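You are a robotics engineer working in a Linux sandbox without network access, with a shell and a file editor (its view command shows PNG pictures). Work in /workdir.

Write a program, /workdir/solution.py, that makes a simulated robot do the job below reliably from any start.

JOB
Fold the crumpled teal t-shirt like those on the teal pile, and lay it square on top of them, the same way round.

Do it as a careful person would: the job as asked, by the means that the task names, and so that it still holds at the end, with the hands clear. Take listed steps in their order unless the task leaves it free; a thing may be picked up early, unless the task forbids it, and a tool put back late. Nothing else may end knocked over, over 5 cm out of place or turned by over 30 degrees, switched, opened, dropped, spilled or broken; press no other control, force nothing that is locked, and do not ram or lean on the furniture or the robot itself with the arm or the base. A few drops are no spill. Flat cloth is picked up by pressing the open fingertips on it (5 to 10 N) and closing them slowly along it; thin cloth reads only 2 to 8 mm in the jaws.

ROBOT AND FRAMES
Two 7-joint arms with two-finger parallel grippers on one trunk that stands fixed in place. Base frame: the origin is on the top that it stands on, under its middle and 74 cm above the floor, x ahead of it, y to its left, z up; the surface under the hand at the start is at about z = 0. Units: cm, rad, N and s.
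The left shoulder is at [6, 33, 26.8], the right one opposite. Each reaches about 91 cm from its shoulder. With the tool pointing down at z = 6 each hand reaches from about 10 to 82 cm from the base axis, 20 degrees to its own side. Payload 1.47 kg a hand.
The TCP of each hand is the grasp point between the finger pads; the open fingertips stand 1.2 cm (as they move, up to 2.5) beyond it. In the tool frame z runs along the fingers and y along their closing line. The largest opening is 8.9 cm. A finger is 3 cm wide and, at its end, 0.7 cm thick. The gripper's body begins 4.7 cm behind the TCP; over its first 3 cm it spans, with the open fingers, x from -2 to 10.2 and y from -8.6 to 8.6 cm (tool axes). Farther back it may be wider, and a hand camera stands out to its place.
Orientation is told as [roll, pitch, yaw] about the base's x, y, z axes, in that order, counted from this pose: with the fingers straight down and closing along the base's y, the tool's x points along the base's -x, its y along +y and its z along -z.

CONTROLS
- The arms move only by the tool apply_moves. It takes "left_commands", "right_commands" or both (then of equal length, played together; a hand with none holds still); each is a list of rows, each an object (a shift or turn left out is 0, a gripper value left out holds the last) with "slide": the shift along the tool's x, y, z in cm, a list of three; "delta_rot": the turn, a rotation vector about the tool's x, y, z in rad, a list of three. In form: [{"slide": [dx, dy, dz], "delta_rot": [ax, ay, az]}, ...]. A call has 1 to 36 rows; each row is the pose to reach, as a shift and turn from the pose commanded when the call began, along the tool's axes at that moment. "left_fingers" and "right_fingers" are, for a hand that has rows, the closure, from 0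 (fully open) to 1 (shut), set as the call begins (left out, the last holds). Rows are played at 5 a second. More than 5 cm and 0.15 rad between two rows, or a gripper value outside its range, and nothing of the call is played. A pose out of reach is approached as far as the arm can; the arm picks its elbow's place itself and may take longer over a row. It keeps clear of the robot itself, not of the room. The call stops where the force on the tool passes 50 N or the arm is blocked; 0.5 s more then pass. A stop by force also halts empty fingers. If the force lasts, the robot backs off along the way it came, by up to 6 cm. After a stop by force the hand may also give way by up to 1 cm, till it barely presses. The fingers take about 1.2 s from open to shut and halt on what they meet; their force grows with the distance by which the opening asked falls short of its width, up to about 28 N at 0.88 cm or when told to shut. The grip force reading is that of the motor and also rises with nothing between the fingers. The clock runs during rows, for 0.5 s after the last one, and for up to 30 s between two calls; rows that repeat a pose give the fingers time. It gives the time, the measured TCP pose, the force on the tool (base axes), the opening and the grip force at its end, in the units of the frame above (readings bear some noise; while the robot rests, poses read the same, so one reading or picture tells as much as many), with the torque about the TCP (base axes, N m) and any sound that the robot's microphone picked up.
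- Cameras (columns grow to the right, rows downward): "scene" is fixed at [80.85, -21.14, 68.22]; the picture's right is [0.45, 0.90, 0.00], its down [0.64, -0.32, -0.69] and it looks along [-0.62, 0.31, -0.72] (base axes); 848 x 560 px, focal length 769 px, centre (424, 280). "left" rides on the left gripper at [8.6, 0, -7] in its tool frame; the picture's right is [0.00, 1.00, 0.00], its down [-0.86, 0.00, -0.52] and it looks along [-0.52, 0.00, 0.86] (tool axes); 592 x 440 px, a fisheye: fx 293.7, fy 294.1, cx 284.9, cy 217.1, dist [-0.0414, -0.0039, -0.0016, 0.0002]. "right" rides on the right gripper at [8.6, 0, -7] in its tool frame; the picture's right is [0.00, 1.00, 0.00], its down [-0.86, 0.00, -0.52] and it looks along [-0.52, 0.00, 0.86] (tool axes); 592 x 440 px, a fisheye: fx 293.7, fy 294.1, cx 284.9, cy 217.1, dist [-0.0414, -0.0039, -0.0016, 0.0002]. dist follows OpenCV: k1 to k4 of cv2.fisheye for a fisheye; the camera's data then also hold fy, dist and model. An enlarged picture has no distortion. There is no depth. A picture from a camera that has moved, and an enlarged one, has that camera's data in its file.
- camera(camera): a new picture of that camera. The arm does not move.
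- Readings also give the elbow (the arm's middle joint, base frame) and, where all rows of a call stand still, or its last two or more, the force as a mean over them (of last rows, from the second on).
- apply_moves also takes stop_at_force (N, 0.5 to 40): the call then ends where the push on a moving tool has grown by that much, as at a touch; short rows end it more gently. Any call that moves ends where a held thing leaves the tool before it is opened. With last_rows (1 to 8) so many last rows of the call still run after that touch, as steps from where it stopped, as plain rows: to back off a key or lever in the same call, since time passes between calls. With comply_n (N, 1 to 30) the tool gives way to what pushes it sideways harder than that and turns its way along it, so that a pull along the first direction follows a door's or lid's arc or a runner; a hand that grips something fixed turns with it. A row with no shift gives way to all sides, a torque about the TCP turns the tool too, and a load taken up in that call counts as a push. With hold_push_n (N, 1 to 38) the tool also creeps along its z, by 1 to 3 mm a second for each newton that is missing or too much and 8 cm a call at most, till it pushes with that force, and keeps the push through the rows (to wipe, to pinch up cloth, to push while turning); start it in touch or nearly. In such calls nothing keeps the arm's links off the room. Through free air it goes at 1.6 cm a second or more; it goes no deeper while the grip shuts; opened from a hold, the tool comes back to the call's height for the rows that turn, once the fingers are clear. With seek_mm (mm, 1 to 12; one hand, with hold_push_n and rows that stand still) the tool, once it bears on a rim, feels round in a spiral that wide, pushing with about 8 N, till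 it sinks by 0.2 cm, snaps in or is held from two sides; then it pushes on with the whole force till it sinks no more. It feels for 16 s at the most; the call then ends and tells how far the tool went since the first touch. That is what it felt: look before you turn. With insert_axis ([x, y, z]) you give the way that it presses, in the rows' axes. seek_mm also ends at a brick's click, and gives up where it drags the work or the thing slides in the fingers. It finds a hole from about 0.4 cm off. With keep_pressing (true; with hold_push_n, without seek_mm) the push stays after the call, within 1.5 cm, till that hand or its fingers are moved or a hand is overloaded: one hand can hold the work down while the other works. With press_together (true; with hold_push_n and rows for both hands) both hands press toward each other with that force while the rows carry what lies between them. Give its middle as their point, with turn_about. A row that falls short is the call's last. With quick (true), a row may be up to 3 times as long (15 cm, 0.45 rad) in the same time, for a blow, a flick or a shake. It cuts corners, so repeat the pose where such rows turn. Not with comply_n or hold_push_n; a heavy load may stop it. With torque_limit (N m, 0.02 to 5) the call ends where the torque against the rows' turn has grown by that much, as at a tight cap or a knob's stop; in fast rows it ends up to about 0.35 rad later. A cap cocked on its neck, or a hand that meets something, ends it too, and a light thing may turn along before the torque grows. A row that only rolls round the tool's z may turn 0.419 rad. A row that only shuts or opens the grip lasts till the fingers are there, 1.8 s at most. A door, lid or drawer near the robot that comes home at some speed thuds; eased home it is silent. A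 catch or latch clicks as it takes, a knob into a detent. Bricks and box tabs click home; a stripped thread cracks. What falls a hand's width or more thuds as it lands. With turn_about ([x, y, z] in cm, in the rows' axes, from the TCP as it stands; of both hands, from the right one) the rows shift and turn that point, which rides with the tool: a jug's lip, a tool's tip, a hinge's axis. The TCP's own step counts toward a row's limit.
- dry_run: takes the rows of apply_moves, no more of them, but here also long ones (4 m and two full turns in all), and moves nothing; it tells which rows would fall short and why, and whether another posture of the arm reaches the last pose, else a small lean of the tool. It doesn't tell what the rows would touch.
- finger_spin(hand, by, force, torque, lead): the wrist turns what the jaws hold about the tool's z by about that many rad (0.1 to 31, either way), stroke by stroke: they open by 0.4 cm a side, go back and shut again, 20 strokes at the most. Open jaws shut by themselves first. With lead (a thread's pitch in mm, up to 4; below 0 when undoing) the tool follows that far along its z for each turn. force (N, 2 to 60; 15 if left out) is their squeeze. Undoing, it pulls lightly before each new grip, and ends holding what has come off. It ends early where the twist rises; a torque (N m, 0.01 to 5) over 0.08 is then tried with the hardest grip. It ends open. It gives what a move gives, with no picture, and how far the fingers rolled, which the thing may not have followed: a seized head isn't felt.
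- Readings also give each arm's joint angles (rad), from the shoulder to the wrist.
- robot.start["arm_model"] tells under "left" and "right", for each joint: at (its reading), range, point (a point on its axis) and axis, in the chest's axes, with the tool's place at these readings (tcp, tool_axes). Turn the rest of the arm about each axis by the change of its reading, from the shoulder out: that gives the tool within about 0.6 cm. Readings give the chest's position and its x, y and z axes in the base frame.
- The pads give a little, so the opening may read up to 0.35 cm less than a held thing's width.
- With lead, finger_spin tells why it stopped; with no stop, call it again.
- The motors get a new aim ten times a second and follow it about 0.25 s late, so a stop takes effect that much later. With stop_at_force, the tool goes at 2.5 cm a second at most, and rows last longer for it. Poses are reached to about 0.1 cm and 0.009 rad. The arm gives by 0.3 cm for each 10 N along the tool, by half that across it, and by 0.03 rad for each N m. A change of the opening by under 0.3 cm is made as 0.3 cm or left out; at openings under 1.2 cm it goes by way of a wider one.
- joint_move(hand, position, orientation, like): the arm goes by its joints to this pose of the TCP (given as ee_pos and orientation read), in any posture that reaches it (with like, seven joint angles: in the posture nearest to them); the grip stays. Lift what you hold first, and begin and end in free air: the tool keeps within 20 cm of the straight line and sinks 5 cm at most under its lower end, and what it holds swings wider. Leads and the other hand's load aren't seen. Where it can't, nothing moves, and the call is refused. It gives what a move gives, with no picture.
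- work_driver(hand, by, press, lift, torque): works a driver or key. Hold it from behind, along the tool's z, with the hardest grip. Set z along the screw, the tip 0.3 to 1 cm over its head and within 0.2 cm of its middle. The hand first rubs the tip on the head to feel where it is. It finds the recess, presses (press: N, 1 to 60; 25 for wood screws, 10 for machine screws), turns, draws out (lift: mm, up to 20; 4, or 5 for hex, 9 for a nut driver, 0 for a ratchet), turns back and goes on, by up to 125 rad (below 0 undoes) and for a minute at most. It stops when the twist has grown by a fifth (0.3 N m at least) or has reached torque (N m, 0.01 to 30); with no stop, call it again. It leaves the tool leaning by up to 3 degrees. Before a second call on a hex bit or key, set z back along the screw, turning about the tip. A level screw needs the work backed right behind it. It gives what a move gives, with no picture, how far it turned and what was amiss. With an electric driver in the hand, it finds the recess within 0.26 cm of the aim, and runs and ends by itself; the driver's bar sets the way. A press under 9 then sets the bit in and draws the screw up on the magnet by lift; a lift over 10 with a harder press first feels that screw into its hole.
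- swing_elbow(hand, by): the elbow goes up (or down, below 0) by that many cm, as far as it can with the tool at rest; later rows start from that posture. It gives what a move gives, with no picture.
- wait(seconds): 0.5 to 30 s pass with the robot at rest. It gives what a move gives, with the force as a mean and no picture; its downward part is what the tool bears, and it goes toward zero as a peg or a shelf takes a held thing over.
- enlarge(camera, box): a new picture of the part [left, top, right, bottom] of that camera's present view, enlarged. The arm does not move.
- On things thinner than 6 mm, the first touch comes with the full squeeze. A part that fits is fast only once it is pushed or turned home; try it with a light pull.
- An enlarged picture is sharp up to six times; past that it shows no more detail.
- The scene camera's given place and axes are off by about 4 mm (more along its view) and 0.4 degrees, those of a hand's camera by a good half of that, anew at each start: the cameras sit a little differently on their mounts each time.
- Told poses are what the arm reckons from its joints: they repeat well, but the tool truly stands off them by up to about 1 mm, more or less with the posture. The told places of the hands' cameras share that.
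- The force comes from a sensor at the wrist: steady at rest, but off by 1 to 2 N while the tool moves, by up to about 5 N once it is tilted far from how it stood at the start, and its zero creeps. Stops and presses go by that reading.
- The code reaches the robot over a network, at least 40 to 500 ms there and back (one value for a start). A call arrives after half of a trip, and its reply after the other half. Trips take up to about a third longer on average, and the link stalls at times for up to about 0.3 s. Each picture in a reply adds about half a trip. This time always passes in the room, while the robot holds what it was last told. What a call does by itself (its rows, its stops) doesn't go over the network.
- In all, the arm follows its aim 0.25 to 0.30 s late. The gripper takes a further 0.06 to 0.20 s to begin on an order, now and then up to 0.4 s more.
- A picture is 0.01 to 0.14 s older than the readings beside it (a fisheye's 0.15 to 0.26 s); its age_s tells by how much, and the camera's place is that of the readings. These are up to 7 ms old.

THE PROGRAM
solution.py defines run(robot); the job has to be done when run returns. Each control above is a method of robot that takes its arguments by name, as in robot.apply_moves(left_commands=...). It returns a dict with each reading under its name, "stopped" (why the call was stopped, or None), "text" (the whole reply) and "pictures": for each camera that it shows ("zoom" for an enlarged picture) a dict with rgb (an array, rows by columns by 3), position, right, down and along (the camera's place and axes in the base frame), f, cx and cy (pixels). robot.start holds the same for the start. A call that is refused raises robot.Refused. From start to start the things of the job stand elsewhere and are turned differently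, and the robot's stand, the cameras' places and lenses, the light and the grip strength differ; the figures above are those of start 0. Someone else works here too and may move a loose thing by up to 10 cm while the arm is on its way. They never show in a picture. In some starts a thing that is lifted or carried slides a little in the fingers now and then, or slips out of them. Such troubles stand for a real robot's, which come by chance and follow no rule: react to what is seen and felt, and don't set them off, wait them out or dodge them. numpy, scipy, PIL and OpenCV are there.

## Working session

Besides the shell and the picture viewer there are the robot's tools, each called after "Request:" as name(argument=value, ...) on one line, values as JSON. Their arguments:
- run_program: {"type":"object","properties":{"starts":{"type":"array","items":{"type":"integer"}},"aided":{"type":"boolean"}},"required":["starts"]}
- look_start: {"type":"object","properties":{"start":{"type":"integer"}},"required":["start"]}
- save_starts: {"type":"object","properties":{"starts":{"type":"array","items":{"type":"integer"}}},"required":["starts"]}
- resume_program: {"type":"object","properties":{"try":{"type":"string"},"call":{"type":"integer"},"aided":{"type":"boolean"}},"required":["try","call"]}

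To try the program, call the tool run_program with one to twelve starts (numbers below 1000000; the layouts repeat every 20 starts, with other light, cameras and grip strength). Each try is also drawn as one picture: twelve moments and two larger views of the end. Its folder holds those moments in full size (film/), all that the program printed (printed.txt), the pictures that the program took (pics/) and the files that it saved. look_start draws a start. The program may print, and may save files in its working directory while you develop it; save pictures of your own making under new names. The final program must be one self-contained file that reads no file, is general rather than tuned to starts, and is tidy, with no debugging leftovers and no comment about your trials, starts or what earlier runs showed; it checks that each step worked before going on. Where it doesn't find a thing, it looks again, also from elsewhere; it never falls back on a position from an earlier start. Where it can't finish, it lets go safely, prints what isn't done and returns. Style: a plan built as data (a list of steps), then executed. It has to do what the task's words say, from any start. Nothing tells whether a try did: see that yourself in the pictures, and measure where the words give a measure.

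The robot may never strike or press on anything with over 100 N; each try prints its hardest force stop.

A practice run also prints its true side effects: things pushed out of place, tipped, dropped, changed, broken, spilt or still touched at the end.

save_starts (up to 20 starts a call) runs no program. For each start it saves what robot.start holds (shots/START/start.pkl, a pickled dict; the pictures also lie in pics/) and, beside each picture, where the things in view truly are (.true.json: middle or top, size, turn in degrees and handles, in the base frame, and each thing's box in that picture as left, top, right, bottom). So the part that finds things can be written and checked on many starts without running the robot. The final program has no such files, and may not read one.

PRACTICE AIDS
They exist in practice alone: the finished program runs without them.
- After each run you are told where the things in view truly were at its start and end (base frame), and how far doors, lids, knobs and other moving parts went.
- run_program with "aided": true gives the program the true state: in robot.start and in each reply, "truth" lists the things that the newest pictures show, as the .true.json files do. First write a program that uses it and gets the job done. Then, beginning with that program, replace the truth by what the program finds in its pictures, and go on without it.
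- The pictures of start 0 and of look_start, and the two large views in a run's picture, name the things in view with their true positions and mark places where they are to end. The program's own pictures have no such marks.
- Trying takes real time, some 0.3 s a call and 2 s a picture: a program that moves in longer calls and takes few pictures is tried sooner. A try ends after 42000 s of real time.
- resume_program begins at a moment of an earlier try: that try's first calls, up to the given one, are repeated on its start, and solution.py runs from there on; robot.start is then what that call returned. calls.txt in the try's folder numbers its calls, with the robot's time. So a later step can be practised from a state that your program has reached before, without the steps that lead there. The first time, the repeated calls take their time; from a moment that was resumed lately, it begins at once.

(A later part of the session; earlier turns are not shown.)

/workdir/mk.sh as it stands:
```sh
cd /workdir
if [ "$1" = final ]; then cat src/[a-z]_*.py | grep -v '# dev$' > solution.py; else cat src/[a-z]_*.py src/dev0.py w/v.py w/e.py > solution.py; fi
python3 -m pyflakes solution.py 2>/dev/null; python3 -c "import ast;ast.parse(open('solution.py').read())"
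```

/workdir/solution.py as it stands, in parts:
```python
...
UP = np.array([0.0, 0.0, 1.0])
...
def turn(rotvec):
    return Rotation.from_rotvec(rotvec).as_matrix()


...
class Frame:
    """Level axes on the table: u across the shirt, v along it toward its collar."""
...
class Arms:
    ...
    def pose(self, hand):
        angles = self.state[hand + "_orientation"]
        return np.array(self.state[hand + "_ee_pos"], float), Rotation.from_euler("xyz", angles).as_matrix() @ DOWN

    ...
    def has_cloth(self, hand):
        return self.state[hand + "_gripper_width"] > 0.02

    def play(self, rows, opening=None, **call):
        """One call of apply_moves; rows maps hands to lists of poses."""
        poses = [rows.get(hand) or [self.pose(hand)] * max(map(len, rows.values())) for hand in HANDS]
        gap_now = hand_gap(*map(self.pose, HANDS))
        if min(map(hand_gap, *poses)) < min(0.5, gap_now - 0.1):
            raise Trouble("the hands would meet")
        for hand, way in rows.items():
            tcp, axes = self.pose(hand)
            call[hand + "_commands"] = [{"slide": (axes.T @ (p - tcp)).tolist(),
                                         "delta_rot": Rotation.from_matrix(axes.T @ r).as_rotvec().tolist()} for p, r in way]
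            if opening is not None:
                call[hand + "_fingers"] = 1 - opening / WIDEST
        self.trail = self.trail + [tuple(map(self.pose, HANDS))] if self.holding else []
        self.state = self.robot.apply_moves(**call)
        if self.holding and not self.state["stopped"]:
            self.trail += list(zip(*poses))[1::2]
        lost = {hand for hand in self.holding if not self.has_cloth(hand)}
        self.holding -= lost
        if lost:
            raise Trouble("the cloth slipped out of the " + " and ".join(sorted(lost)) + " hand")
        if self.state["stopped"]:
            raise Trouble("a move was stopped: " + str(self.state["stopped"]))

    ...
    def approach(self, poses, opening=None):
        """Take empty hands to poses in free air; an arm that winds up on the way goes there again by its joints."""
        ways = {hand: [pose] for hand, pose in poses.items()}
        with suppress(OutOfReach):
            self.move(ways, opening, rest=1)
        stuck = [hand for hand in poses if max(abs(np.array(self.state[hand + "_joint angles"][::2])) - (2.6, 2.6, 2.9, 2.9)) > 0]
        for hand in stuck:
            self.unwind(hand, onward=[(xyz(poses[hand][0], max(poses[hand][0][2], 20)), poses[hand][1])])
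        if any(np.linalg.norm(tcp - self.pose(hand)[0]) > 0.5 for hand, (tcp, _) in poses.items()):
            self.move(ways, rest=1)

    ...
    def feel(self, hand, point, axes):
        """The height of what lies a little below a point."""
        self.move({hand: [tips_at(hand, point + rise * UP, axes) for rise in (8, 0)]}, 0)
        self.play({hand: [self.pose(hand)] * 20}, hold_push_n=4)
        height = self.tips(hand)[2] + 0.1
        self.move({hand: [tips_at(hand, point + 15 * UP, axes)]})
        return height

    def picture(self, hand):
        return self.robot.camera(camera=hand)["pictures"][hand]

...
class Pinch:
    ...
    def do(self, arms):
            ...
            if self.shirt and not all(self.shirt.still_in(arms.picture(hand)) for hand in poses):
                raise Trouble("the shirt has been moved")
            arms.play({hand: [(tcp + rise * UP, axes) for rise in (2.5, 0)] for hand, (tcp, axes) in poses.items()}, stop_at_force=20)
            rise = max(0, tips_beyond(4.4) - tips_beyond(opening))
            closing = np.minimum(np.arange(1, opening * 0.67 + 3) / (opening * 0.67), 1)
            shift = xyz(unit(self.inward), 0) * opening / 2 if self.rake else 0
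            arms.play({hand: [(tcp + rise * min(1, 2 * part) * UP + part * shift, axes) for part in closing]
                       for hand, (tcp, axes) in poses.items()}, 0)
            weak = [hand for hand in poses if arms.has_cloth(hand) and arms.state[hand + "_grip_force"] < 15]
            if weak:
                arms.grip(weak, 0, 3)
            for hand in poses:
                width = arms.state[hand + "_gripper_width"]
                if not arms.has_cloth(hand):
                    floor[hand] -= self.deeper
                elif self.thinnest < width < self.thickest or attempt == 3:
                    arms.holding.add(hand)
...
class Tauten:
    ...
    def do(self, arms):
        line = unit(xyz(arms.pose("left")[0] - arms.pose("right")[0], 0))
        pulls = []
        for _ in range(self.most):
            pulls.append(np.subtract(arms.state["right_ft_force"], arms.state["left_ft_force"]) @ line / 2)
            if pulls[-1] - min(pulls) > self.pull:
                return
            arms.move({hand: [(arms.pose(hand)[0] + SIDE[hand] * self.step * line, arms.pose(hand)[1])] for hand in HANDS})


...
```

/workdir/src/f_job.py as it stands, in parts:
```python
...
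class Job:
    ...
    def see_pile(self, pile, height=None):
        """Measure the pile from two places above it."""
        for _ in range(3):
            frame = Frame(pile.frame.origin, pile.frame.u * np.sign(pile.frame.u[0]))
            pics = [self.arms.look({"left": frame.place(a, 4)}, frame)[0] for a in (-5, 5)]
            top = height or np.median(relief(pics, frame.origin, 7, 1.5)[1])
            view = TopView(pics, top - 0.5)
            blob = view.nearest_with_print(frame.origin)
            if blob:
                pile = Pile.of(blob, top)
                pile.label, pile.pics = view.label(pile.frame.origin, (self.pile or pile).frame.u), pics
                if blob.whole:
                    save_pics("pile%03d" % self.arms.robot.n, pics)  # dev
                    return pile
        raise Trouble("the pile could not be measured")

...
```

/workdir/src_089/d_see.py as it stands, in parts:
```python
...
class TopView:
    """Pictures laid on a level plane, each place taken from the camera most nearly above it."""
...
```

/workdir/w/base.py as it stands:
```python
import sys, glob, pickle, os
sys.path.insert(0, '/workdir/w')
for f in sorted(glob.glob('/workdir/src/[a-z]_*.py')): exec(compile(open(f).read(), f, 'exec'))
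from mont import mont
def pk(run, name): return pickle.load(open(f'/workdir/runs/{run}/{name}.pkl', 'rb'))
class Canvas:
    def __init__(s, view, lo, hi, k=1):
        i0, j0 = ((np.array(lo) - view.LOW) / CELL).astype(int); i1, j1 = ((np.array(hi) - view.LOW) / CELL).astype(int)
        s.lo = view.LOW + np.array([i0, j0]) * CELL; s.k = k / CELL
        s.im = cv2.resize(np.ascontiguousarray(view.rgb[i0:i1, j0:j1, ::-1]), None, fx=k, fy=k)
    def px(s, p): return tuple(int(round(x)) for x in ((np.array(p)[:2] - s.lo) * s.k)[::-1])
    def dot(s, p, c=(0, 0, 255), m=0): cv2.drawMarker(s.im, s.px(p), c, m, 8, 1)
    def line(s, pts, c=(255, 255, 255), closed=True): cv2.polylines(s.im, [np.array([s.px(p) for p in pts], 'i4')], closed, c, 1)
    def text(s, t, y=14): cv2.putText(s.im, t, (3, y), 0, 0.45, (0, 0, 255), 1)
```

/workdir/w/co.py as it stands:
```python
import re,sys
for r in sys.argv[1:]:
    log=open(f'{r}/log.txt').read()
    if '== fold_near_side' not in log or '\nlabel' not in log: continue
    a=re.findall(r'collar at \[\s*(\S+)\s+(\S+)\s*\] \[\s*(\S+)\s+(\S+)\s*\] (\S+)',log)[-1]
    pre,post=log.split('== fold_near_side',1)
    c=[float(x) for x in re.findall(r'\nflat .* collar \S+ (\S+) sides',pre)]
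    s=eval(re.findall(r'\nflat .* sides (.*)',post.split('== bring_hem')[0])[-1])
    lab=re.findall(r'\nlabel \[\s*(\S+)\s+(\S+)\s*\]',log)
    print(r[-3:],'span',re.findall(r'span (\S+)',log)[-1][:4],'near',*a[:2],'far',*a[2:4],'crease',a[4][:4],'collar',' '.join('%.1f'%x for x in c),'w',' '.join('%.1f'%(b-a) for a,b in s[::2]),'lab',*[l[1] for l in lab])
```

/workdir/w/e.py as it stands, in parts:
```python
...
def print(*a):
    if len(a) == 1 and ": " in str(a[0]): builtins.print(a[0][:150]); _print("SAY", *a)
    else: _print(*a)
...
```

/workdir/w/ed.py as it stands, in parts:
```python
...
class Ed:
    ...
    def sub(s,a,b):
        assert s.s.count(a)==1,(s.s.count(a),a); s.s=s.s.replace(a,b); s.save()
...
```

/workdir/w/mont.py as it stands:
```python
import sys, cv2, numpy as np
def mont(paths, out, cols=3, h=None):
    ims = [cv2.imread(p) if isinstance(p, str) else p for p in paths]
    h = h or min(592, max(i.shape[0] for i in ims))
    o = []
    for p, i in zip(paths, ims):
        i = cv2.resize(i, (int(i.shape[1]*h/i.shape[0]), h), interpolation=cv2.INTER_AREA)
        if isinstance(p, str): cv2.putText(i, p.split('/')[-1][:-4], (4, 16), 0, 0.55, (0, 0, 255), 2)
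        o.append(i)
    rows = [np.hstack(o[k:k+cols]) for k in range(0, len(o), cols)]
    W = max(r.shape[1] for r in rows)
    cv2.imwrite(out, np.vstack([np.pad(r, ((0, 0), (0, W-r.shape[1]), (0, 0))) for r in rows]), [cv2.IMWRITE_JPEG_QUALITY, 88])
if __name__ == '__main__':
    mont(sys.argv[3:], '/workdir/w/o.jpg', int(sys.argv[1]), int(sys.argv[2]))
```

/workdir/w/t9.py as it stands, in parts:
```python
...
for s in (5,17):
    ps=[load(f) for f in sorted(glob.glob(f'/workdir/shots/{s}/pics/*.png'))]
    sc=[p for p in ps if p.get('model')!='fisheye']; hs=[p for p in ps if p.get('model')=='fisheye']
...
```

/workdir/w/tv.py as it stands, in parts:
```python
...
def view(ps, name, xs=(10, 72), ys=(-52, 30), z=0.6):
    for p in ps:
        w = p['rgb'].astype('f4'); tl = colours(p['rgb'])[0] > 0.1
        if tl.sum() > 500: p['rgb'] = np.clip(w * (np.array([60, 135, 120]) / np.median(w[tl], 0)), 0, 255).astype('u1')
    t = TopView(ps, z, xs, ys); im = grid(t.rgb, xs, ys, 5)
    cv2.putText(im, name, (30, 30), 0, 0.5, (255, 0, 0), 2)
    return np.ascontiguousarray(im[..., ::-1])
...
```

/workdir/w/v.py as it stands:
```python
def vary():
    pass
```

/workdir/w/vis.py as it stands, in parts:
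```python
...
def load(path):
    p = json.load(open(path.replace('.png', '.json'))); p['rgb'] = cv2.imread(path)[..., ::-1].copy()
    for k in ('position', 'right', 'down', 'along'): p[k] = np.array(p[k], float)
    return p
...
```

```bash
cd /workdir && ls runs/089_start302/pics | grep png | tr '\n' ' '; cat w/vis.py | head -20; cat w/kin.py | head -30; grep -c . runs/089_start302/log.txt; grep SAY runs/089_*/log.txt
```

```text
000_left.png 000_right.png 000_scene.png 005_left.png 006_right.png 009_left.png 011_left.png 018_left.png 019_right.png 022_left.png 023_zoom.png 026_left.png 027_zoom.png 029_left.png 030_zoom.png 031_left.png 034_left.png 050_left.png 057_left.png 058_right.png 060_left.png 062_right.png 079_left.png 080_right.png 082_left.png 083_right.png 093_left.png 094_right.png 097_left.png 105_left.png 106_right.png 110_left.png 111_right.png 119_left.png 120_right.png 123_left.png 125_left.png 131_left.png 132_right.png 148_left.png 158_left.png 161_left.png 173_left.png 176_left.png import json, numpy as np, cv2
def load(path):
    p = json.load(open(path.replace('.png', '.json'))); p['rgb'] = cv2.imread(path)[..., ::-1].copy()
    for k in ('position', 'right', 'down', 'along'): p[k] = np.array(p[k], float)
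    return p
def project(p, P):
    d = np.asarray(P, float) - p['position']
    x, y, z = d @ p['right'], d @ p['down'], d @ p['along']
    if p.get('model') == 'fisheye':
        r = np.hypot(x, y) + 1e-9; th = np.arctan2(r, z); k = p['dist']
        t = th * (1 + k[0]*th**2 + k[1]*th**4 + k[2]*th**6 + k[3]*th**8)
        u = p['cx'] + p['f'] * t * x / r; v = p['cy'] + p['fy'] * t * y / r
        bad = th > 1.25
    else:
        bad = z < 1; z = np.maximum(z, 1); u = p['cx'] + p['f'] * x / z; v = p['cy'] + p.get('fy', p['f']) * y / z
    return np.where(bad, -1e4, u), np.where(bad, -1e4, v)
def ortho(p, z=0., xr=(-20, 85), yr=(-85, 85), s=6):
    """rows = x (robot at the top), columns = y"""
    X, Y = np.meshgrid(np.arange(xr[0], xr[1], 1/s), np.arange(yr[0], yr[1], 1/s), indexing='ij')
    u, v = project(p, np.stack([X, Y, np.full_like(X, z)], -1))
exec(open('/workdir/w/base.py').read())
import re
from scipy.optimize import least_squares
AM=pickle.load(open('/workdir/shots/0/start.pkl','rb'))['arm_model']; CH=np.array([0,0,26.8])
def fk(hand,q):
    m=AM[hand]; R=np.eye(3); t=np.zeros(3); pts=[]; axs=[]
    for p,a,q0,qi in zip(np.array(m['point']),np.array(m['axis']),m['at'],q):
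        pts.append(R@p+t+CH); axs.append(R@a); r=turn(unit(a)*(qi-q0)); t=t+R@(p-r@p); R=R@r
    return R@np.array(m['tcp'])+t+CH, R@np.array(m['tool_axes']).T, np.array(pts), np.array(axs)
def skel(hand,q):
    tcp,R,p,a=fk(hand,q); w=p[4]; e=p[3]; d=a[4]*np.sign(a[4]@(w-e)); e2=w-d*((w-e)@d); f=p[6]; w2=f+R[:,2]*((w-f)@R[:,2])
    return dict(col=(p[0]*[1,1,0],p[0]),up=(p[0],p[2]),el=(p[2],e),el2=(e,e2),fore=(e2,w),wr=(w,w2),hand=(w2,tcp-6*R[:,2]),cam=(tcp-10*R[:,2],tcp+R@CAMERA))
S=np.linspace(0,1,15)[:,None]
def gap(ql,qr,n=1):
    A,B=skel('left',ql),skel('right',qr); o=[]
    for i,(a,b) in A.items():
        for j,(c,d) in B.items():
            o.append((round(np.linalg.norm((a+(b-a)*S)[:,None]-(c+(d-c)*S),axis=2).min(),1),i,j))
    return sorted(o)[:n]
def solve(hand,tcp,R,q0,elbow=None):
    def res(q):
        t,r,p,_=fk(hand,q); return np.r_[t-tcp,30*Rotation.from_matrix(r@R.T).as_rotvec(),0.3*(p[3]-elbow) if elbow is not None else [],2*(q-q0)]
    return least_squares(res,q0).x
def ik(hand,tcp,R,q):
    q=np.array(q,float); lo,hi=np.array(AM[hand]['range']).T
    for _ in range(25):
        t,r,p,a=fk(hand,q); e=np.r_[tcp-t,20*Rotation.from_matrix(R@r.T).as_rotvec()]
        if np.linalg.norm(e)<0.05: break
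        J=np.r_[np.cross(a,t-p).T,20*a.T]; d=J.T@np.linalg.solve(J@J.T+4*np.eye(6),e); q=np.clip(q+d*min(1,0.2/abs(d).max()),lo,hi)
    return q,np.linalg.norm(e)
319
runs/089_start310/log.txt:SAY draw it square: the shirt does not lie square on the pile
runs/089_start310/log.txt:SAY draw it square: the shirt does not lie square on the pile
runs/089_start321/log.txt:SAY draw it square: the shirt does not lie square on the pile
runs/089_start321/log.txt:SAY draw it square: the shirt does not lie square on the pile
```

```bash
cd /workdir && cat > w/replay.py <<'E'
"""replay.py run solA solB: run programs against a run's pictures with an ideal robot; list the calls whose end poses differ"""
import sys,glob,os,re,numpy as np,types,builtins
sys.path.insert(0,'/workdir/w')
from vis import load
from scipy.spatial.transform import Rotation as Rot
DOWN=np.diag([-1.,1,-1]); H=('left','right')
class Ideal:
    class Refused(Exception): pass
    def __init__(s,run,skip=()):
        s.pics=[f for f in sorted(glob.glob(run+'/pics/*.png')) if '/000_' not in f and not any('/%s_'%k in f for k in skip)]
        s.p={'left':np.array([41.,21,29]),'right':np.array([42.,-20,30])}; s.R={h:DOWN for h in H}; s.w=dict.fromkeys(H,8.9); s.calls=[]; s.thick=0.31; s.start=s.state()
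    def state(s):
        d=dict(stopped=None,text='',t=0); span=np.linalg.norm(s.p['left']-s.p['right'])
        for h in H:
            d.update({h+'_ee_pos':s.p[h],h+'_orientation':Rot.from_matrix(s.R[h]@DOWN).as_euler('xyz'),h+'_gripper_width':max(s.w[h],s.thick),h+'_grip_force':25,h+'_joint angles':[0,0,0,2,0,1,0],h+'_elbow':[0,0,0],h+'_ft_force':[0,0.4*span*(-1 if h=='left' else 1),0]})
        return d
    def note(s,name,n=0):
        fr=[f.function for f in __import__('inspect').stack(0)]
        s.calls.append((name,n,np.r_[s.p['left'],s.p['right'],10*s.R['left'].ravel(),10*s.R['right'].ravel(),s.w['left'],s.w['right']])); return s.state()
    def apply_moves(s,**k):
        for h in H:
            if h+'_commands' in k:
                cs=k[h+'_commands']; b=dict(slide=[0,0,0],delta_rot=[0,0,0]); assert 0<len(cs)<=36
                for c in cs:
                    assert np.linalg.norm(np.subtract(c['slide'],b['slide']))<5 and (Rot.from_rotvec(c['delta_rot'])*Rot.from_rotvec(b['delta_rot']).inv()).magnitude()<0.15; b=c
                s.p[h]=s.p[h]+s.R[h]@c['slide']; s.R[h]=s.R[h]@Rot.from_rotvec(c['delta_rot']).as_matrix()
                if 'hold_push_n' in k: s.p[h][2]=6.3
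                if h+'_fingers' in k:
                    if s.w[h]>6 and s.p[h][2]<4: s.thick=0.8
                    s.w[h]=8.9*(1-k[h+'_fingers'])
        return s.note('move',len(cs))
    def joint_move(s,hand,position,orientation,like):
        s.p[hand]=np.array(position); s.R[hand]=Rot.from_euler('xyz',orientation).as_matrix()@DOWN; return s.note('joint')
    def nxt(s,name):
        f=next(f for f in s.pics if f.endswith(name+'.png')); s.pics.remove(f); return {'pictures':{name:load(f)}}
    def camera(s,camera): return s.nxt(camera)
    def enlarge(s,camera,box): return s.nxt('zoom')
def play(run,sol,skip=()):
    m=types.ModuleType('sol'); sys.modules['sol']=m; os.chdir('/tmp'); exec(compile(open(sol).read(),sol,'exec'),m.__dict__); r=Ideal(run,skip); m.run(r); return r.calls
if __name__=='__main__':
    run,a,b=[os.path.abspath(x) for x in sys.argv[1:4]]
    A,B=play(run,a),play(run,b,sys.argv[4:]); print(len(A),len(B))
    for i,(x,y) in enumerate(zip(A,B)):
        if x[:2]!=y[:2] or abs(x[2]-y[2]).max()>0.02: print(i,x[:2],y[1],x[2][:6].round(1),(y[2]-x[2])[:6].round(2),abs(x[2]-y[2])[6:].max().round(2))
E
python3 w/replay.py runs/089_start302 runs/089_start302/solution.py solution.py 148
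```

```text
95 95
21 ('move', 6) 6 [ 23.   30.8  62.1  16.  -24.4  66.4] [ 0.    0.    0.   -0.    0.14 -0.03] 0.01
22 ('move', 33) 33 [ 73.2  15.1   5.   65.2 -40.8   5. ] [ 0.    0.    0.   -0.    0.76  0.  ] 0.0
23 ('move', 10) 10 [ 59.7  15.1  17.4  59.2 -40.8  11.4] [ 0.    0.    0.    0.5   0.76 -0.4 ] 0.0
24 ('move', 10) 9 [ 42.1  15.1   4.3  49.7 -40.8   4.3] [ 1.2   0.   -0.    1.    0.76  0.  ] 0.0
25 ('move', 2) 2 [ 42.1  15.1   4.3  49.7 -40.8   4.3] [ 1.2   0.   -0.    1.    0.76  0.  ] 0.0
26 ('move', 3) 3 [ 40.8  15.1  16.1  48.4 -40.8  16.1] [1.2  0.   0.   1.   0.76 0.  ] 0.0
64 ('move', 13) 13 [ 32.6   7.7  24.5  55.8 -27.1  24.5] [0.  0.1 0.  0.  0.1 0. ] 0.0
65 ('move', 14) 14 [ 32.4 -27.5   7.6  55.8 -27.3   7.7] [0.  0.1 0.  0.  0.1 0. ] 0.0
66 ('move', 2) 2 [ 32.4 -27.5   2.6  55.8 -27.3   2.7] [0.  0.1 0.  0.  0.1 0. ] 0.0
67 ('move', 5) 5 [ 32.4 -27.5   2.6  55.8 -27.3   2.7] [0.  0.1 0.  0.  0.1 0. ] 0.0
78 ('move', 4) 5 [65.  57.1 29.  63.9 32.5 25.9] [ 0.  0. -0.  0.  0. -0.] 0.0
85 ('move', 8) 8 [34.4 56.9 24.5 33.8 33.5 24.4] [ 0.   -0.35 -0.    0.01 -0.31  0.01] 0.18
86 ('move', 4) 4 [34.4 56.9 12.  34.  33.8 12.1] [ 0.   -0.35 -0.   -0.01 -0.31 -0.02] 0.2
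87 ('move', 2) 2 [34.4 56.9  7.  34.  33.8  7.1] [ 0.   -0.35 -0.   -0.01 -0.31 -0.02] 0.2
88 ('move', 6) 6 [36.8 56.9  7.1 36.4 33.8  7.1] [ 0.   -0.35  0.   -0.01 -0.31 -0.02] 0.2
89 ('move', 19) 19 [32.1 57.1 10.3 32.1 33.7 10.3] [0.  0.2 0.  0.  0.2 0. ] 0.0
90 ('move', 4) 4 [32.1 57.1 10.3 32.1 33.7 10.3] [0.  0.2 0.  0.  0.2 0. ] 0.0
91 ('move', 3) 3 [30.9 57.1 22.1 30.9 33.7 22.1] [ 0.   0.2  0.  -0.   0.2  0. ] 0.0
92 ('move', 7) 7 [30.9 57.1 22.1 38.5  5.9 30. ] [ 0.   0.2  0.   0.  -0.   0. ] 0.0
```

```bash
cd /workdir && cp -r src src_090 && sh mk.sh
```

```text
(no output)
```

Request:
run_program(starts=[337,345])

```text
start 337: the program ran to its end; ended at 90 s after 60 calls; force stops 0; side effects: none; picture: runs/090_start337/film.png
truly, at the start (base frame, cm): teal t-shirt middle [45.8, 1.5, 2.0], its own corners (two of the hem, then the upper outer ends) [[57.7, -4.1, 0.2], [55.9, 0.8, 0.2], [53.7, -1.7, 0.5], [52.2, 4.5, 6.8]], the middle of its top edge [29.3, -17.0, 0.8], 26% lying open
truly, at the end (base frame, cm): teal t-shirt middle [45.8, 1.5, 2.0], its own corners (two of the hem, then the upper outer ends) [[57.7, -4.1, 0.2], [55.9, 0.8, 0.2], [53.7, -1.7, 0.5], [52.2, 4.5, 6.8]], the middle of its top edge [29.3, -17.0, 0.8], 26% lying open; folded teal t-shirt middle [79.2, 33.9, 2.9], turned 46.0 degrees; folded teal t-shirt middle [79.2, 34.8, 0.9], turned 44.0 degrees
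find the pile and the shirt: the pile could not be measured
find the pile and the shirt: the pile could not be measured
Gave up: the pile could not be measured. Not done: find the pile and the shirt; choose a place to fold; hang the shirt up by one side; lay it out face

start 345: the program ran to its end; ended at 60 s after 60 calls; force stops 0; side effects: none; picture: runs/090_start345/film.png
truly, at the start (base frame, cm): teal t-shirt middle [25.7, -3.0, 2.0], its own corners (two of the hem, then the upper outer ends) [[35.5, -11.9, 0.2], [35.2, -6.7, 0.2], [32.3, -8.4, 0.5], [32.8, -2.0, 6.8]], the middle of its top edge [4.5, -15.7, 0.8], 26% lying open; folded teal t-shirt middle [58.0, 33.9, 2.9], turned 46.0 degrees; folded teal t-shirt middle [58.0, 34.8, 0.9], turned 44.0 degrees
truly, at the end (base frame, cm): teal t-shirt middle [25.7, -3.0, 2.0], its own corners (two of the hem, then the upper outer ends) [[35.5, -11.9, 0.2], [35.2, -6.7, 0.2], [32.3, -8.4, 0.5], [32.8, -2.0, 6.8]], the middle of its top edge [4.5, -15.7, 0.8], 26% lying open; folded teal t-shirt middle [58.0, 33.9, 2.9], turned 46.0 degrees; folded teal t-shirt middle [58.0, 34.8, 0.9], turned 44.0 degrees
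find the pile and the shirt: the pile could not be measured
find the pile and the shirt: the pile could not be measured
Gave up: the pile could not be measured. Not done: find the pile and the shirt; choose a place to fold; hang the shirt up by one side; lay it out face
```

```bash
cd /workdir && cat > w/t11.py <<'E'
exec(open('/workdir/w/base.py').read())
from vis import load
ims=[]
for r in sys.argv[1:]:
    fs=[f for f in sorted(glob.glob(f'{r}/pics/*.png')) if 'scene' not in f]
    for ps,z in (([load(f) for f in fs],0),([load(f) for f in fs[-2:]],3.5)):
        c=Canvas(TopView(ps,z),(-20,-70),(114,85),0.7)
        for x in range(-20,115,20): c.line([(x,-70),(x,85)],(200,200,200),False)
        for y in range(-60,85,20): c.line([(-20,y),(114,y)],(200,200,200),False)
        for p in ((0,0),(6,33),(6,-33)): c.dot(p)
        ims.append(c.im)
mont(ims,'/workdir/w/o.jpg',2,700)
E
python3 w/t11.py runs/090_*; head -12 runs/090_start345/log.txt | cut -c1-130
```

```text
== find_things
#1 t=2 joint 43.4,16.4,32.0 o-0.00,0.00,1.57 F0.0,0.1,-0.1 w8.89 g0 j0.3,-0.2,0.1,2.0,0.0,1.4,-1.2 e4,33,56 | 41.5,-20.4,30.2 o-0.
#2 t=5 joint 43.4,16.4,32.0 o-0.00,0.00,1.57 F0.2,0.2,-0.2 w8.89 g0 j0.3,-0.2,0.1,2.0,0.0,1.3,-1.2 e4,33,56 | 41.5,-20.3,32.0 o0.0
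#3 t=7 apply 44.9,39.6,38.0 o0.00,0.34,1.57 F0.2,0.1,-0.3 w8.89 g0 j0.1,-0.2,-0.4,1.8,0.2,1.6,-1.9 e5,36,56 | 45.0,-19.7,38.0 o0.0
#6 t=9 apply 53.9,42.8,38.0 o-0.00,0.35,0.82 F0.1,0.4,-0.4 w8.89 g0 j0.0,0.4,-0.5,1.1,0.3,2.0,-2.7 e22,35,52 | 45.0,-19.7,38.0 o0.
#8 t=10 apply 56.1,36.5,38.0 o0.00,0.35,0.82 F0.2,0.3,-0.3 w8.89 g0 j0.1,0.4,-0.4,1.1,0.4,2.0,-2.5 e23,34,51 | 45.0,-19.8,38.0 o0.
#10 t=12 apply 54.5,43.0,38.0 o0.00,0.35,0.83 F-0.1,0.2,-0.5 w8.89 g0 j-0.0,0.4,-0.4,1.0,0.3,2.0,-2.7 e22,36,52 | 45.0,-19.7,38.0 
#12 t=13 apply 55.7,36.6,38.0 o0.00,0.35,0.82 F0.3,0.5,-0.2 w8.89 g0 j0.1,0.4,-0.4,1.1,0.3,2.0,-2.5 e22,34,52 | 45.0,-19.8,38.0 o0
#14 t=15 apply 54.6,43.0,38.0 o0.00,0.35,0.82 F0.0,0.3,-0.1 w8.89 g0 j0.0,0.4,-0.5,1.0,0.4,2.0,-2.7 e23,35,51 | 45.0,-19.7,38.0 o0
#16 t=16 apply 55.9,36.6,38.0 o0.00,0.35,0.82 F0.3,0.5,-0.2 w8.89 g0 j0.1,0.4,-0.4,1.1,0.4,2.0,-2.5 e22,34,52 | 45.0,-19.8,38.0 o0
SAY find the pile and the shirt: the pile could not be measured
#18 t=18 apply 55.9,36.6,38.0 o0.00,0.35,0.82 F0.2,0.3,-0.3 w4.99 g0 j0.1,0.4,-0.4,1.1,0.4,2.0,-2.5 e22,34,52 | 45.0,-19.8,38.0 o0
```

View /workdir/w/o.jpg

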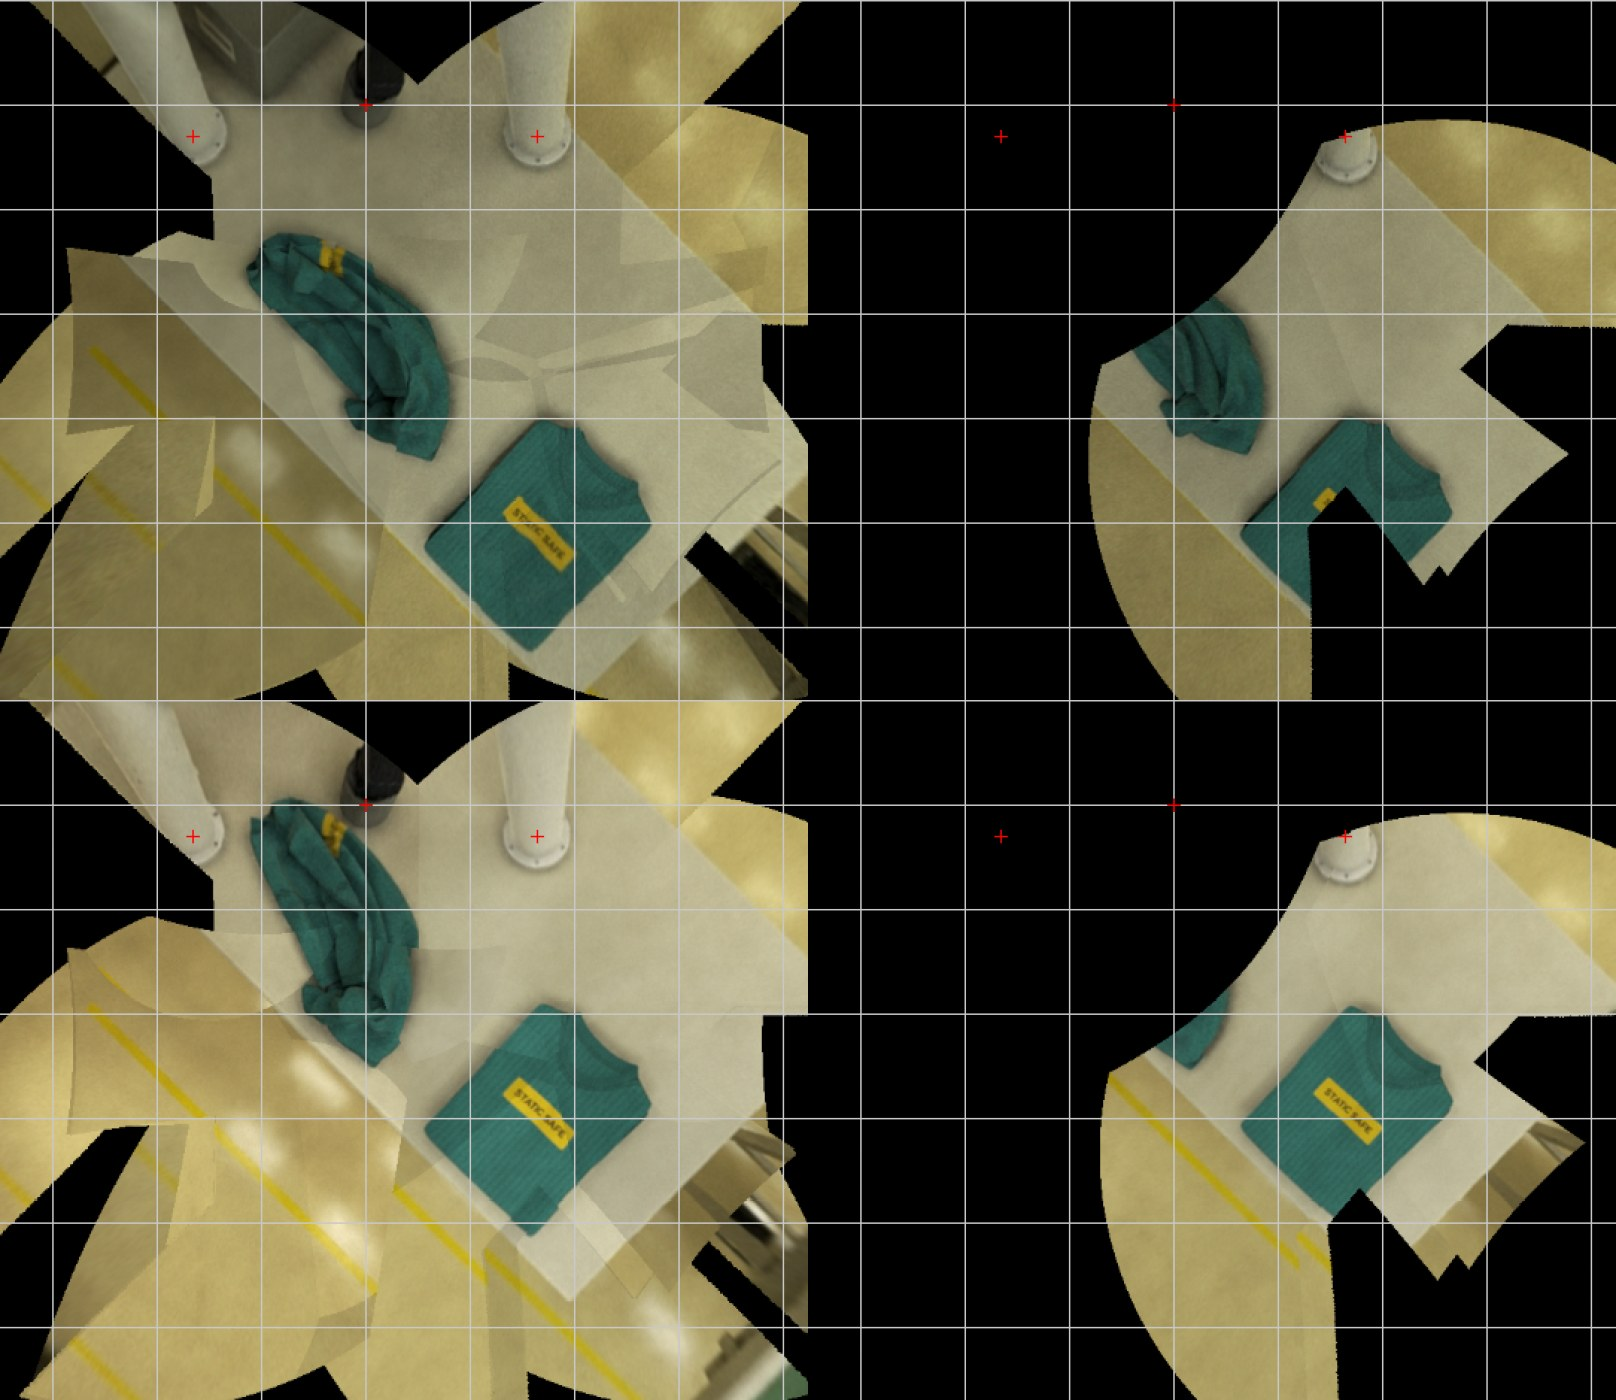

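```bash
cd /workdir/w && cat > x.py <<'E'
from ed import Ed
f=Ed('f_job.py')
f.sub('''        """Measure the pile from two places above it."""
        for _ in range(3):
            frame = Frame(pile.frame.origin, pile.frame.u * np.sign(pile.frame.u[0]))
            pics = [self''','''        """Measure the pile from two places above it; look from other sides if it isn't wholly in view."""
        pics = []
        for swing in (0, 0.8, -0.5):
            frame = Frame(pile.frame.origin, turn(UP * swing)[:2, :2] @ pile.frame.u * np.sign(pile.frame.u[0]))
            pics += [self''')
E
python3 x.py; cd ..; sh mk.sh; python3 w/replay.py runs/089_start302 runs/089_start302/solution.py solution.py 148 | wc -l; rm -rf src_090; cp -r src src_091
```

```text
20
```

Request:
run_program(starts=[328,329,330,331,332,333,334,336,338,339,341,344])

```text
start 328: the program ran to its end; ended at 231 s after 139 calls; force stops 0; side effects: none; picture: runs/091_start328/film.png
truly, at the start (base frame, cm): teal t-shirt middle [43.0, 5.1, 2.0], its own corners (two of the hem, then the upper outer ends) [[55.2, 10.2, 0.2], [50.4, 12.0, 0.2], [50.7, 8.8, 0.5], [45.1, 11.9, 6.8]], the middle of its top edge [45.5, -19.5, 0.8], 26% lying open; folded teal t-shirt middle [42.0, 49.9, 2.9], turned 91.0 degrees; folded teal t-shirt middle [41.4, 50.7, 0.9], turned 89.0 degrees
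truly, at the end (base frame, cm): teal t-shirt middle [45.6, 50.6, 5.3], its own corners (two of the hem, then the upper outer ends) [[33.3, 41.7, 5.1], [33.1, 57.5, 4.1], [41.0, 50.0, 4.7], [41.5, 49.9, 5.8]], the middle of its top edge [25.6, 49.8, 4.1], 31% lying open; folded teal t-shirt middle [42.0, 49.9, 2.9], turned 91.0 degrees; folded teal t-shirt middle [41.4, 50.7, 0.9], turned 89.0 degrees

start 329: the program ran to its end; ended at 265 s after 142 calls; force stops 0; side effects: none; picture: runs/091_start329/film.png
truly, at the start (base frame, cm): teal t-shirt middle [47.6, -0.4, 2.0], its own corners (two of the hem, then the upper outer ends) [[60.8, -1.4, 0.2], [57.3, 2.5, 0.2], [56.1, -0.6, 0.5], [52.5, 4.7, 6.8]], the middle of its top edge [38.8, -23.5, 0.8], 26% lying open; folded teal t-shirt middle [47.0, 45.0, 2.9], turned 91.0 degrees; folded teal t-shirt middle [46.4, 45.7, 0.9], turned 89.0 degrees
truly, at the end (base frame, cm): teal t-shirt middle [49.9, 45.2, 5.1], its own corners (two of the hem, then the upper outer ends) [[37.7, 39.9, 4.5], [40.0, 53.1, 5.1], [44.7, 44.5, 4.4], [41.2, 47.5, 6.5]], the middle of its top edge [31.5, 46.0, 4.1], 30% lying open; folded teal t-shirt middle [47.0, 45.0, 2.9], turned 91.0 degrees; folded teal t-shirt middle [46.4, 45.7, 0.9], turned 89.0 degrees

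start 330: the program ran to its end; ended at 253 s after 138 calls; force stops 0; side effects: none; picture: runs/091_start330/film.png
truly, at the start (base frame, cm): teal t-shirt middle [45.5, -2.1, 2.0], its own corners (two of the hem, then the upper outer ends) [[58.3, 0.7, 0.2], [53.9, 3.4, 0.2], [53.7, 0.1, 0.5], [48.7, 4.2, 6.8]], the middle of its top edge [43.7, -26.8, 0.8], 26% lying open; folded teal t-shirt middle [47.0, 45.0, 2.9], turned 91.0 degrees; folded teal t-shirt middle [46.4, 45.7, 0.9], turned 89.0 degrees
truly, at the end (base frame, cm): teal t-shirt middle [48.8, 45.3, 5.1], its own corners (two of the hem, then the upper outer ends) [[36.3, 39.1, 4.8], [35.5, 55.4, 4.4], [42.9, 46.0, 4.4], [39.3, 49.5, 6.0]], the middle of its top edge [30.9, 44.2, 4.1], 30% lying open; folded teal t-shirt middle [47.0, 45.0, 2.9], turned 91.0 degrees; folded teal t-shirt middle [46.4, 45.7, 0.9], turned 89.0 degrees

start 331: the program ran to its end; ended at 235 s after 139 calls; force stops 0; side effects: none; picture: runs/091_start331/film.png
truly, at the start (base frame, cm): teal t-shirt middle [44.0, 2.6, 2.0], its own corners (two of the hem, then the upper outer ends) [[57.2, 3.2, 0.2], [53.3, 6.6, 0.2], [52.5, 3.5, 0.5], [48.2, 8.3, 6.8]], the middle of its top edge [38.1, -21.4, 0.8], 26% lying open; folded teal t-shirt middle [42.0, 44.9, 2.9], turned 91.0 degrees
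truly, at the end (base frame, cm): teal t-shirt middle [44.6, 44.3, 5.5], its own corners (two of the hem, then the upper outer ends) [[32.6, 35.8, 4.1], [31.0, 54.2, 4.1], [41.3, 45.8, 4.2], [35.1, 43.8, 5.2]], the middle of its top edge [26.0, 44.7, 4.1], 31% lying open; folded teal t-shirt middle [41.9, 45.0, 2.9], turned 91.0 degrees; folded teal t-shirt middle [41.4, 45.7, 0.9], turned 89.0 degrees

start 332: the program ran to its end; ended at 297 s after 148 calls; force stops 0; side effects: none; picture: runs/091_start332/film.png
truly, at the start (base frame, cm): teal t-shirt middle [43.6, -1.8, 2.0], its own corners (two of the hem, then the upper outer ends) [[56.6, 0.2, 0.2], [52.4, 3.2, 0.2], [51.9, -0.1, 0.5], [47.2, 4.3, 6.8]], the middle of its top edge [40.2, -26.3, 0.8], 26% lying open; folded teal t-shirt middle [37.0, 44.9, 2.9], turned 91.0 degrees
truly, at the end (base frame, cm): teal t-shirt middle [39.9, 44.8, 5.2], its own corners (two of the hem, then the upper outer ends) [[27.0, 37.0, 4.8], [27.6, 54.5, 4.6], [34.7, 47.3, 4.4], [31.7, 45.7, 5.3]], the middle of its top edge [21.3, 45.9, 4.1], 31% lying open; folded teal t-shirt middle [37.0, 44.9, 2.9], turned 91.0 degrees; folded teal t-shirt middle [36.4, 45.7, 0.9], turned 89.0 degrees

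start 333: the program ran to its end; ended at 293 s after 161 calls; force stops 0; side effects: none; picture: runs/091_start333/film.png
truly, at the start (base frame, cm): teal t-shirt middle [47.3, 2.7, 2.0], its own corners (two of the hem, then the upper outer ends) [[60.5, 3.3, 0.2], [56.6, 6.7, 0.1], [55.8, 3.6, 0.5], [51.5, 8.4, 6.8]], the middle of its top edge [41.4, -21.3, 0.8], 26% lying open
truly, at the end (base frame, cm): teal t-shirt middle [50.6, 45.1, 5.3], its own corners (two of the hem, then the upper outer ends) [[37.0, 37.5, 4.4], [38.8, 51.5, 4.8], [49.0, 43.6, 4.4], [45.6, 46.4, 5.8]], the middle of its top edge [31.5, 44.1, 4.1], 29% lying open; folded teal t-shirt middle [47.0, 45.0, 2.9], turned 91.0 degrees; folded teal t-shirt middle [46.4, 45.7, 0.9], turned 89.0 degrees
hang it smooth: the hem is curled

start 334: the program ran to its end; ended at 267 s after 156 calls; force stops 0; side effects: none; picture: runs/091_start334/film.png
truly, at the start (base frame, cm): teal t-shirt middle [45.1, -3.2, 2.0], its own corners (two of the hem, then the upper outer ends) [[56.9, 2.8, 0.2], [52.0, 4.3, 0.2], [52.5, 1.0, 0.5], [46.7, 3.7, 6.8]], the middle of its top edge [49.5, -27.5, 0.8], 26% lying open; folded teal t-shirt middle [47.0, 45.0, 2.9], turned 91.0 degrees; folded teal t-shirt middle [46.4, 45.7, 0.9], turned 89.0 degrees
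truly, at the end (base frame, cm): teal t-shirt middle [49.6, 44.2, 5.3], its own corners (two of the hem, then the upper outer ends) [[36.1, 39.1, 4.3], [39.1, 51.4, 4.3], [47.4, 43.4, 4.4], [44.3, 50.4, 6.0]], the middle of its top edge [30.3, 45.7, 4.1], 29% lying open; folded teal t-shirt middle [47.1, 45.0, 2.9], turned 91.0 degrees; folded teal t-shirt middle [46.4, 45.7, 0.9], turned 89.0 degrees

start 336: the program ran to its end; ended at 246 s after 143 calls; force stops 0; side effects: none; picture: runs/091_start336/film.png
truly, at the start (base frame, cm): teal t-shirt middle [44.3, 3.8, 2.0], its own corners (two of the hem, then the upper outer ends) [[56.9, 7.8, 0.2], [52.2, 10.1, 0.2], [52.3, 6.8, 0.5], [46.9, 10.3, 6.8]], the middle of its top edge [44.8, -21.0, 0.8], 26% lying open; folded teal t-shirt middle [42.0, 49.9, 2.9], turned 91.0 degrees; folded teal t-shirt middle [41.4, 50.7, 0.9], turned 89.0 degrees
truly, at the end (base frame, cm): teal t-shirt middle [44.1, 49.8, 5.2], its own corners (two of the hem, then the upper outer ends) [[30.6, 41.7, 4.3], [34.2, 57.3, 5.7], [39.9, 49.1, 4.5], [36.6, 54.1, 7.0]], the middle of its top edge [26.0, 48.9, 4.1], 30% lying open; folded teal t-shirt middle [42.0, 50.0, 2.9], turned 91.0 degrees; folded teal t-shirt middle [41.4, 50.7, 0.9], turned 89.0 degrees

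start 338: the program ran to its end; ended at 246 s after 141 calls; force stops 0; side effects: none; picture: runs/091_start338/film.png
truly, at the start (base frame, cm): teal t-shirt middle [48.4, 8.6, 2.0], its own corners (two of the hem, then the upper outer ends) [[61.6, 9.6, 0.2], [57.6, 12.9, 0.2], [56.8, 9.6, 0.5], [52.5, 14.3, 6.8]], the middle of its top edge [43.1, -15.6, 0.8], 26% lying open; folded teal t-shirt middle [47.0, 50.0, 2.9], turned 91.0 degrees; folded teal t-shirt middle [46.4, 50.7, 0.9], turned 89.0 degrees
truly, at the end (base frame, cm): teal t-shirt middle [49.6, 50.3, 5.2], its own corners (two of the hem, then the upper outer ends) [[36.2, 43.9, 5.1], [36.9, 55.6, 4.4], [45.3, 51.4, 4.4], [42.4, 53.7, 5.8]], the middle of its top edge [30.7, 50.3, 4.1], 30% lying open; folded teal t-shirt middle [47.0, 50.0, 2.9], turned 91.0 degrees; folded teal t-shirt middle [46.4, 50.7, 0.9], turned 89.0 degrees

start 339: the program ran to its end; ended at 238 s after 143 calls; force stops 0; side effects: none; picture: runs/091_start339/film.png
truly, at the start (base frame, cm): teal t-shirt middle [41.6, 6.7, 2.0], its own corners (two of the hem, then the upper outer ends) [[54.1, 11.0, 0.2], [49.4, 13.2, 0.2], [49.5, 9.9, 0.5], [44.1, 13.3, 6.8]], the middle of its top edge [42.7, -18.1, 0.8], 26% lying open; folded teal t-shirt middle [42.0, 49.9, 2.9], turned 91.0 degrees; folded teal t-shirt middle [41.4, 50.7, 0.9], turned 89.0 degrees
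truly, at the end (base frame, cm): teal t-shirt middle [45.6, 50.7, 5.5], its own corners (two of the hem, then the upper outer ends) [[34.5, 40.2, 4.1], [32.6, 60.0, 4.2], [39.9, 50.4, 5.3], [41.9, 48.1, 5.7]], the middle of its top edge [27.0, 50.1, 4.1], 30% lying open; folded teal t-shirt middle [42.0, 49.9, 2.9], turned 91.0 degrees; folded teal t-shirt middle [41.4, 50.7, 0.9], turned 89.0 degrees

start 341: the program ran to its end; ended at 292 s after 142 calls; force stops 0; side effects: none; picture: runs/091_start341/film.png
truly, at the start (base frame, cm): teal t-shirt middle [46.5, -11.9, 2.0], its own corners (two of the hem, then the upper outer ends) [[59.4, -9.2, 0.2], [55.0, -6.4, 0.2], [54.7, -9.7, 0.5], [49.8, -5.6, 6.8]], the middle of its top edge [44.5, -36.6, 0.8], 26% lying open; folded teal t-shirt middle [42.0, 34.9, 2.9], turned 91.0 degrees; folded teal t-shirt middle [41.4, 35.7, 0.9], turned 89.0 degrees
truly, at the end (base frame, cm): teal t-shirt middle [44.4, 35.0, 5.0], its own corners (two of the hem, then the upper outer ends) [[31.4, 28.6, 4.4], [31.9, 42.5, 4.3], [40.4, 37.8, 4.4], [35.5, 36.7, 4.7]], the middle of its top edge [25.7, 34.8, 4.1], 32% lying open; folded teal t-shirt middle [42.0, 34.9, 2.9], turned 91.0 degrees; folded teal t-shirt middle [41.4, 35.7, 0.9], turned 89.0 degrees

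start 344: the program ran to its end; ended at 250 s after 143 calls; force stops 0; side effects: none; picture: runs/091_start344/film.png
truly, at the start (base frame, cm): teal t-shirt middle [47.1, 2.4, 2.0], its own corners (two of the hem, then the upper outer ends) [[60.2, 3.5, 0.2], [56.3, 6.8, 0.2], [55.5, 3.5, 0.5], [51.2, 8.2, 6.8]], the middle of its top edge [41.9, -21.8, 0.8], 26% lying open; folded teal t-shirt middle [47.0, 49.9, 2.9], turned 91.0 degrees; folded teal t-shirt middle [46.4, 50.7, 0.9], turned 89.0 degrees
truly, at the end (base frame, cm): teal t-shirt middle [48.5, 50.0, 5.4], its own corners (two of the hem, then the upper outer ends) [[35.5, 44.0, 4.7], [30.9, 62.2, 4.8], [46.6, 50.0, 4.4], [40.8, 52.2, 6.3]], the middle of its top edge [30.9, 49.2, 4.1], 29% lying open; folded teal t-shirt middle [47.0, 49.9, 2.9], turned 91.0 degrees; folded teal t-shirt middle [46.4, 50.7, 0.9], turned 89.0 degrees
```

```bash
cd /workdir; python3 w/co.py runs/091_* | cut -c1-200;  python3 w/fin.py runs/091_* | cut -c1-110
```

```text
328 span 56.6 near -8.7 0.8 far 8.1 0.4 crease 16.2 collar -14.5 -13.6 w 27.6 27.4 27.8 28.4 lab -0.05 0.08
329 span 54.3 near -7.9 0.3 far 8.3 0.7 crease 16.5 collar -14.2 -12.7 w 27.4 26.2 26.7 26.4 lab -0.09 -0.19
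330 span 54.3 near -6.1 -1.5 far 8.7 -0.5 crease 16.8 collar -13.3 -12.1 w 27.2 26.0 25.6 27.8 lab -1.45 -0.97
331 span 54.7 near -8.1 -0.9 far 7.7 -0.1 crease 15.7 collar -14.2 -15.1 w 30.2 28.4 28.4 29.0 lab -0.09 -0.3
332 span 54.9 near -6.2 -1.5 far 8.2 0.1 crease 16.8 collar -15.3 -14.6 w 29.1 26.9 27.1 29.3 lab 0.53 0.62
333 span 56.5 near -11.3 -1.1 far 5.5 -0.5 crease 13.4 collar -13.3 -13.3 -13.6 w 26.4 26.8 27.2 28.0 lab 0.19 -0.04
334 span 56.6 near -8.3 0.3 far 8.1 0.5 crease 16.2 collar -14.5 -13.3 w 27.0 26.2 27.0 27.8 lab -0.54 -0.39
336 span 56.5 near -7.3 -1. far 7.1 1. crease 16.2 collar -14.2 -13.4 w 27.3 26.8 27.6 27.0 lab -1.17 -1.32
338 span 54.5 near -6.9 -0.2 far 8.3 0.6 crease 16.9 collar -14.6 -13.2 w 27.4 27.0 27.6 27.4 lab -0.08 0.26
339 span 54.7 near -8.3 -0.6 far 7.7 -0.4 crease 15.7 collar -13.8 -14.0 w 28.5 26.5 26.7 26.9 lab -0.93 -0.08
341 span 54.5 near -6.1 0.1 far 9.1 0.7 crease 17.6 collar -15.1 -14.6 w 29.0 27.2 27.0 28.2 lab -0.35 -0.48
344 span 54.9 near -7.9 -1.4 far 6.7 0.4 crease 15.6 collar -14.3 -13.6 w 28.0 27.2 26.2 27.4 lab -1.78 -0.65
091_start328 u -18.0..20.0 (38.0) v -14.2..16.4 (30.6) fill 0.88 h [5.  6.4 7.6] top 0 neck None
091_start329 u -17.0..19.8 (36.8) v -14.8..15.0 (29.8) fill 0.89 h [5.2 6.  6.8] top 0 neck None
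091_start330 u -18.0..18.2 (36.2) v -13.8..14.8 (28.5) fill 0.92 h [4.8 5.6 6.4] top 0 neck None
091_start331 u -18.8..18.4 (37.1) v -15.1..15.2 (30.4) fill 0.91 h [5.4 6.4 7.4] top 0 neck None
091_start332 u -16.2..20.0 (36.2) v -15.2..14.1 (29.4) fill 0.92 h [5.2 6.4 7.2] top 0 neck None
091_start333 u -17.2..20.2 (37.5) v -14.8..14.1 (28.9) fill 0.90 h [5.6 6.8 7.6] top 0 neck None
091_start334 u -18.4..19.4 (37.8) v -16.0..13.8 (29.8) fill 0.86 h [5.2 6.4 7.4] top 0 neck None
091_start336 u -17.6..19.0 (36.6) v -15.5..13.8 (29.2) fill 0.92 h [5.6 6.4 7.2] top 0 neck None
091_start338 u -18.0..19.1 (37.1) v -13.9..14.8 (28.6) fill 0.91 h [4.8 6.  6.8] top 0 neck None
091_start339 u -16.8..19.9 (36.6) v -13.8..15.2 (29.0) fill 0.92 h [4.8 6.4 7.6] top 0 neck None
091_start341 u -18.2..18.9 (37.1) v -15.0..15.2 (30.2) fill 0.92 h [4.6 5.6 6.4] top 0 neck None
091_start344 u -18.2..17.5 (35.8) v -14.9..14.9 (29.8) fill 0.91 h [5.6 6.4 7.4] top 0 neck None
```

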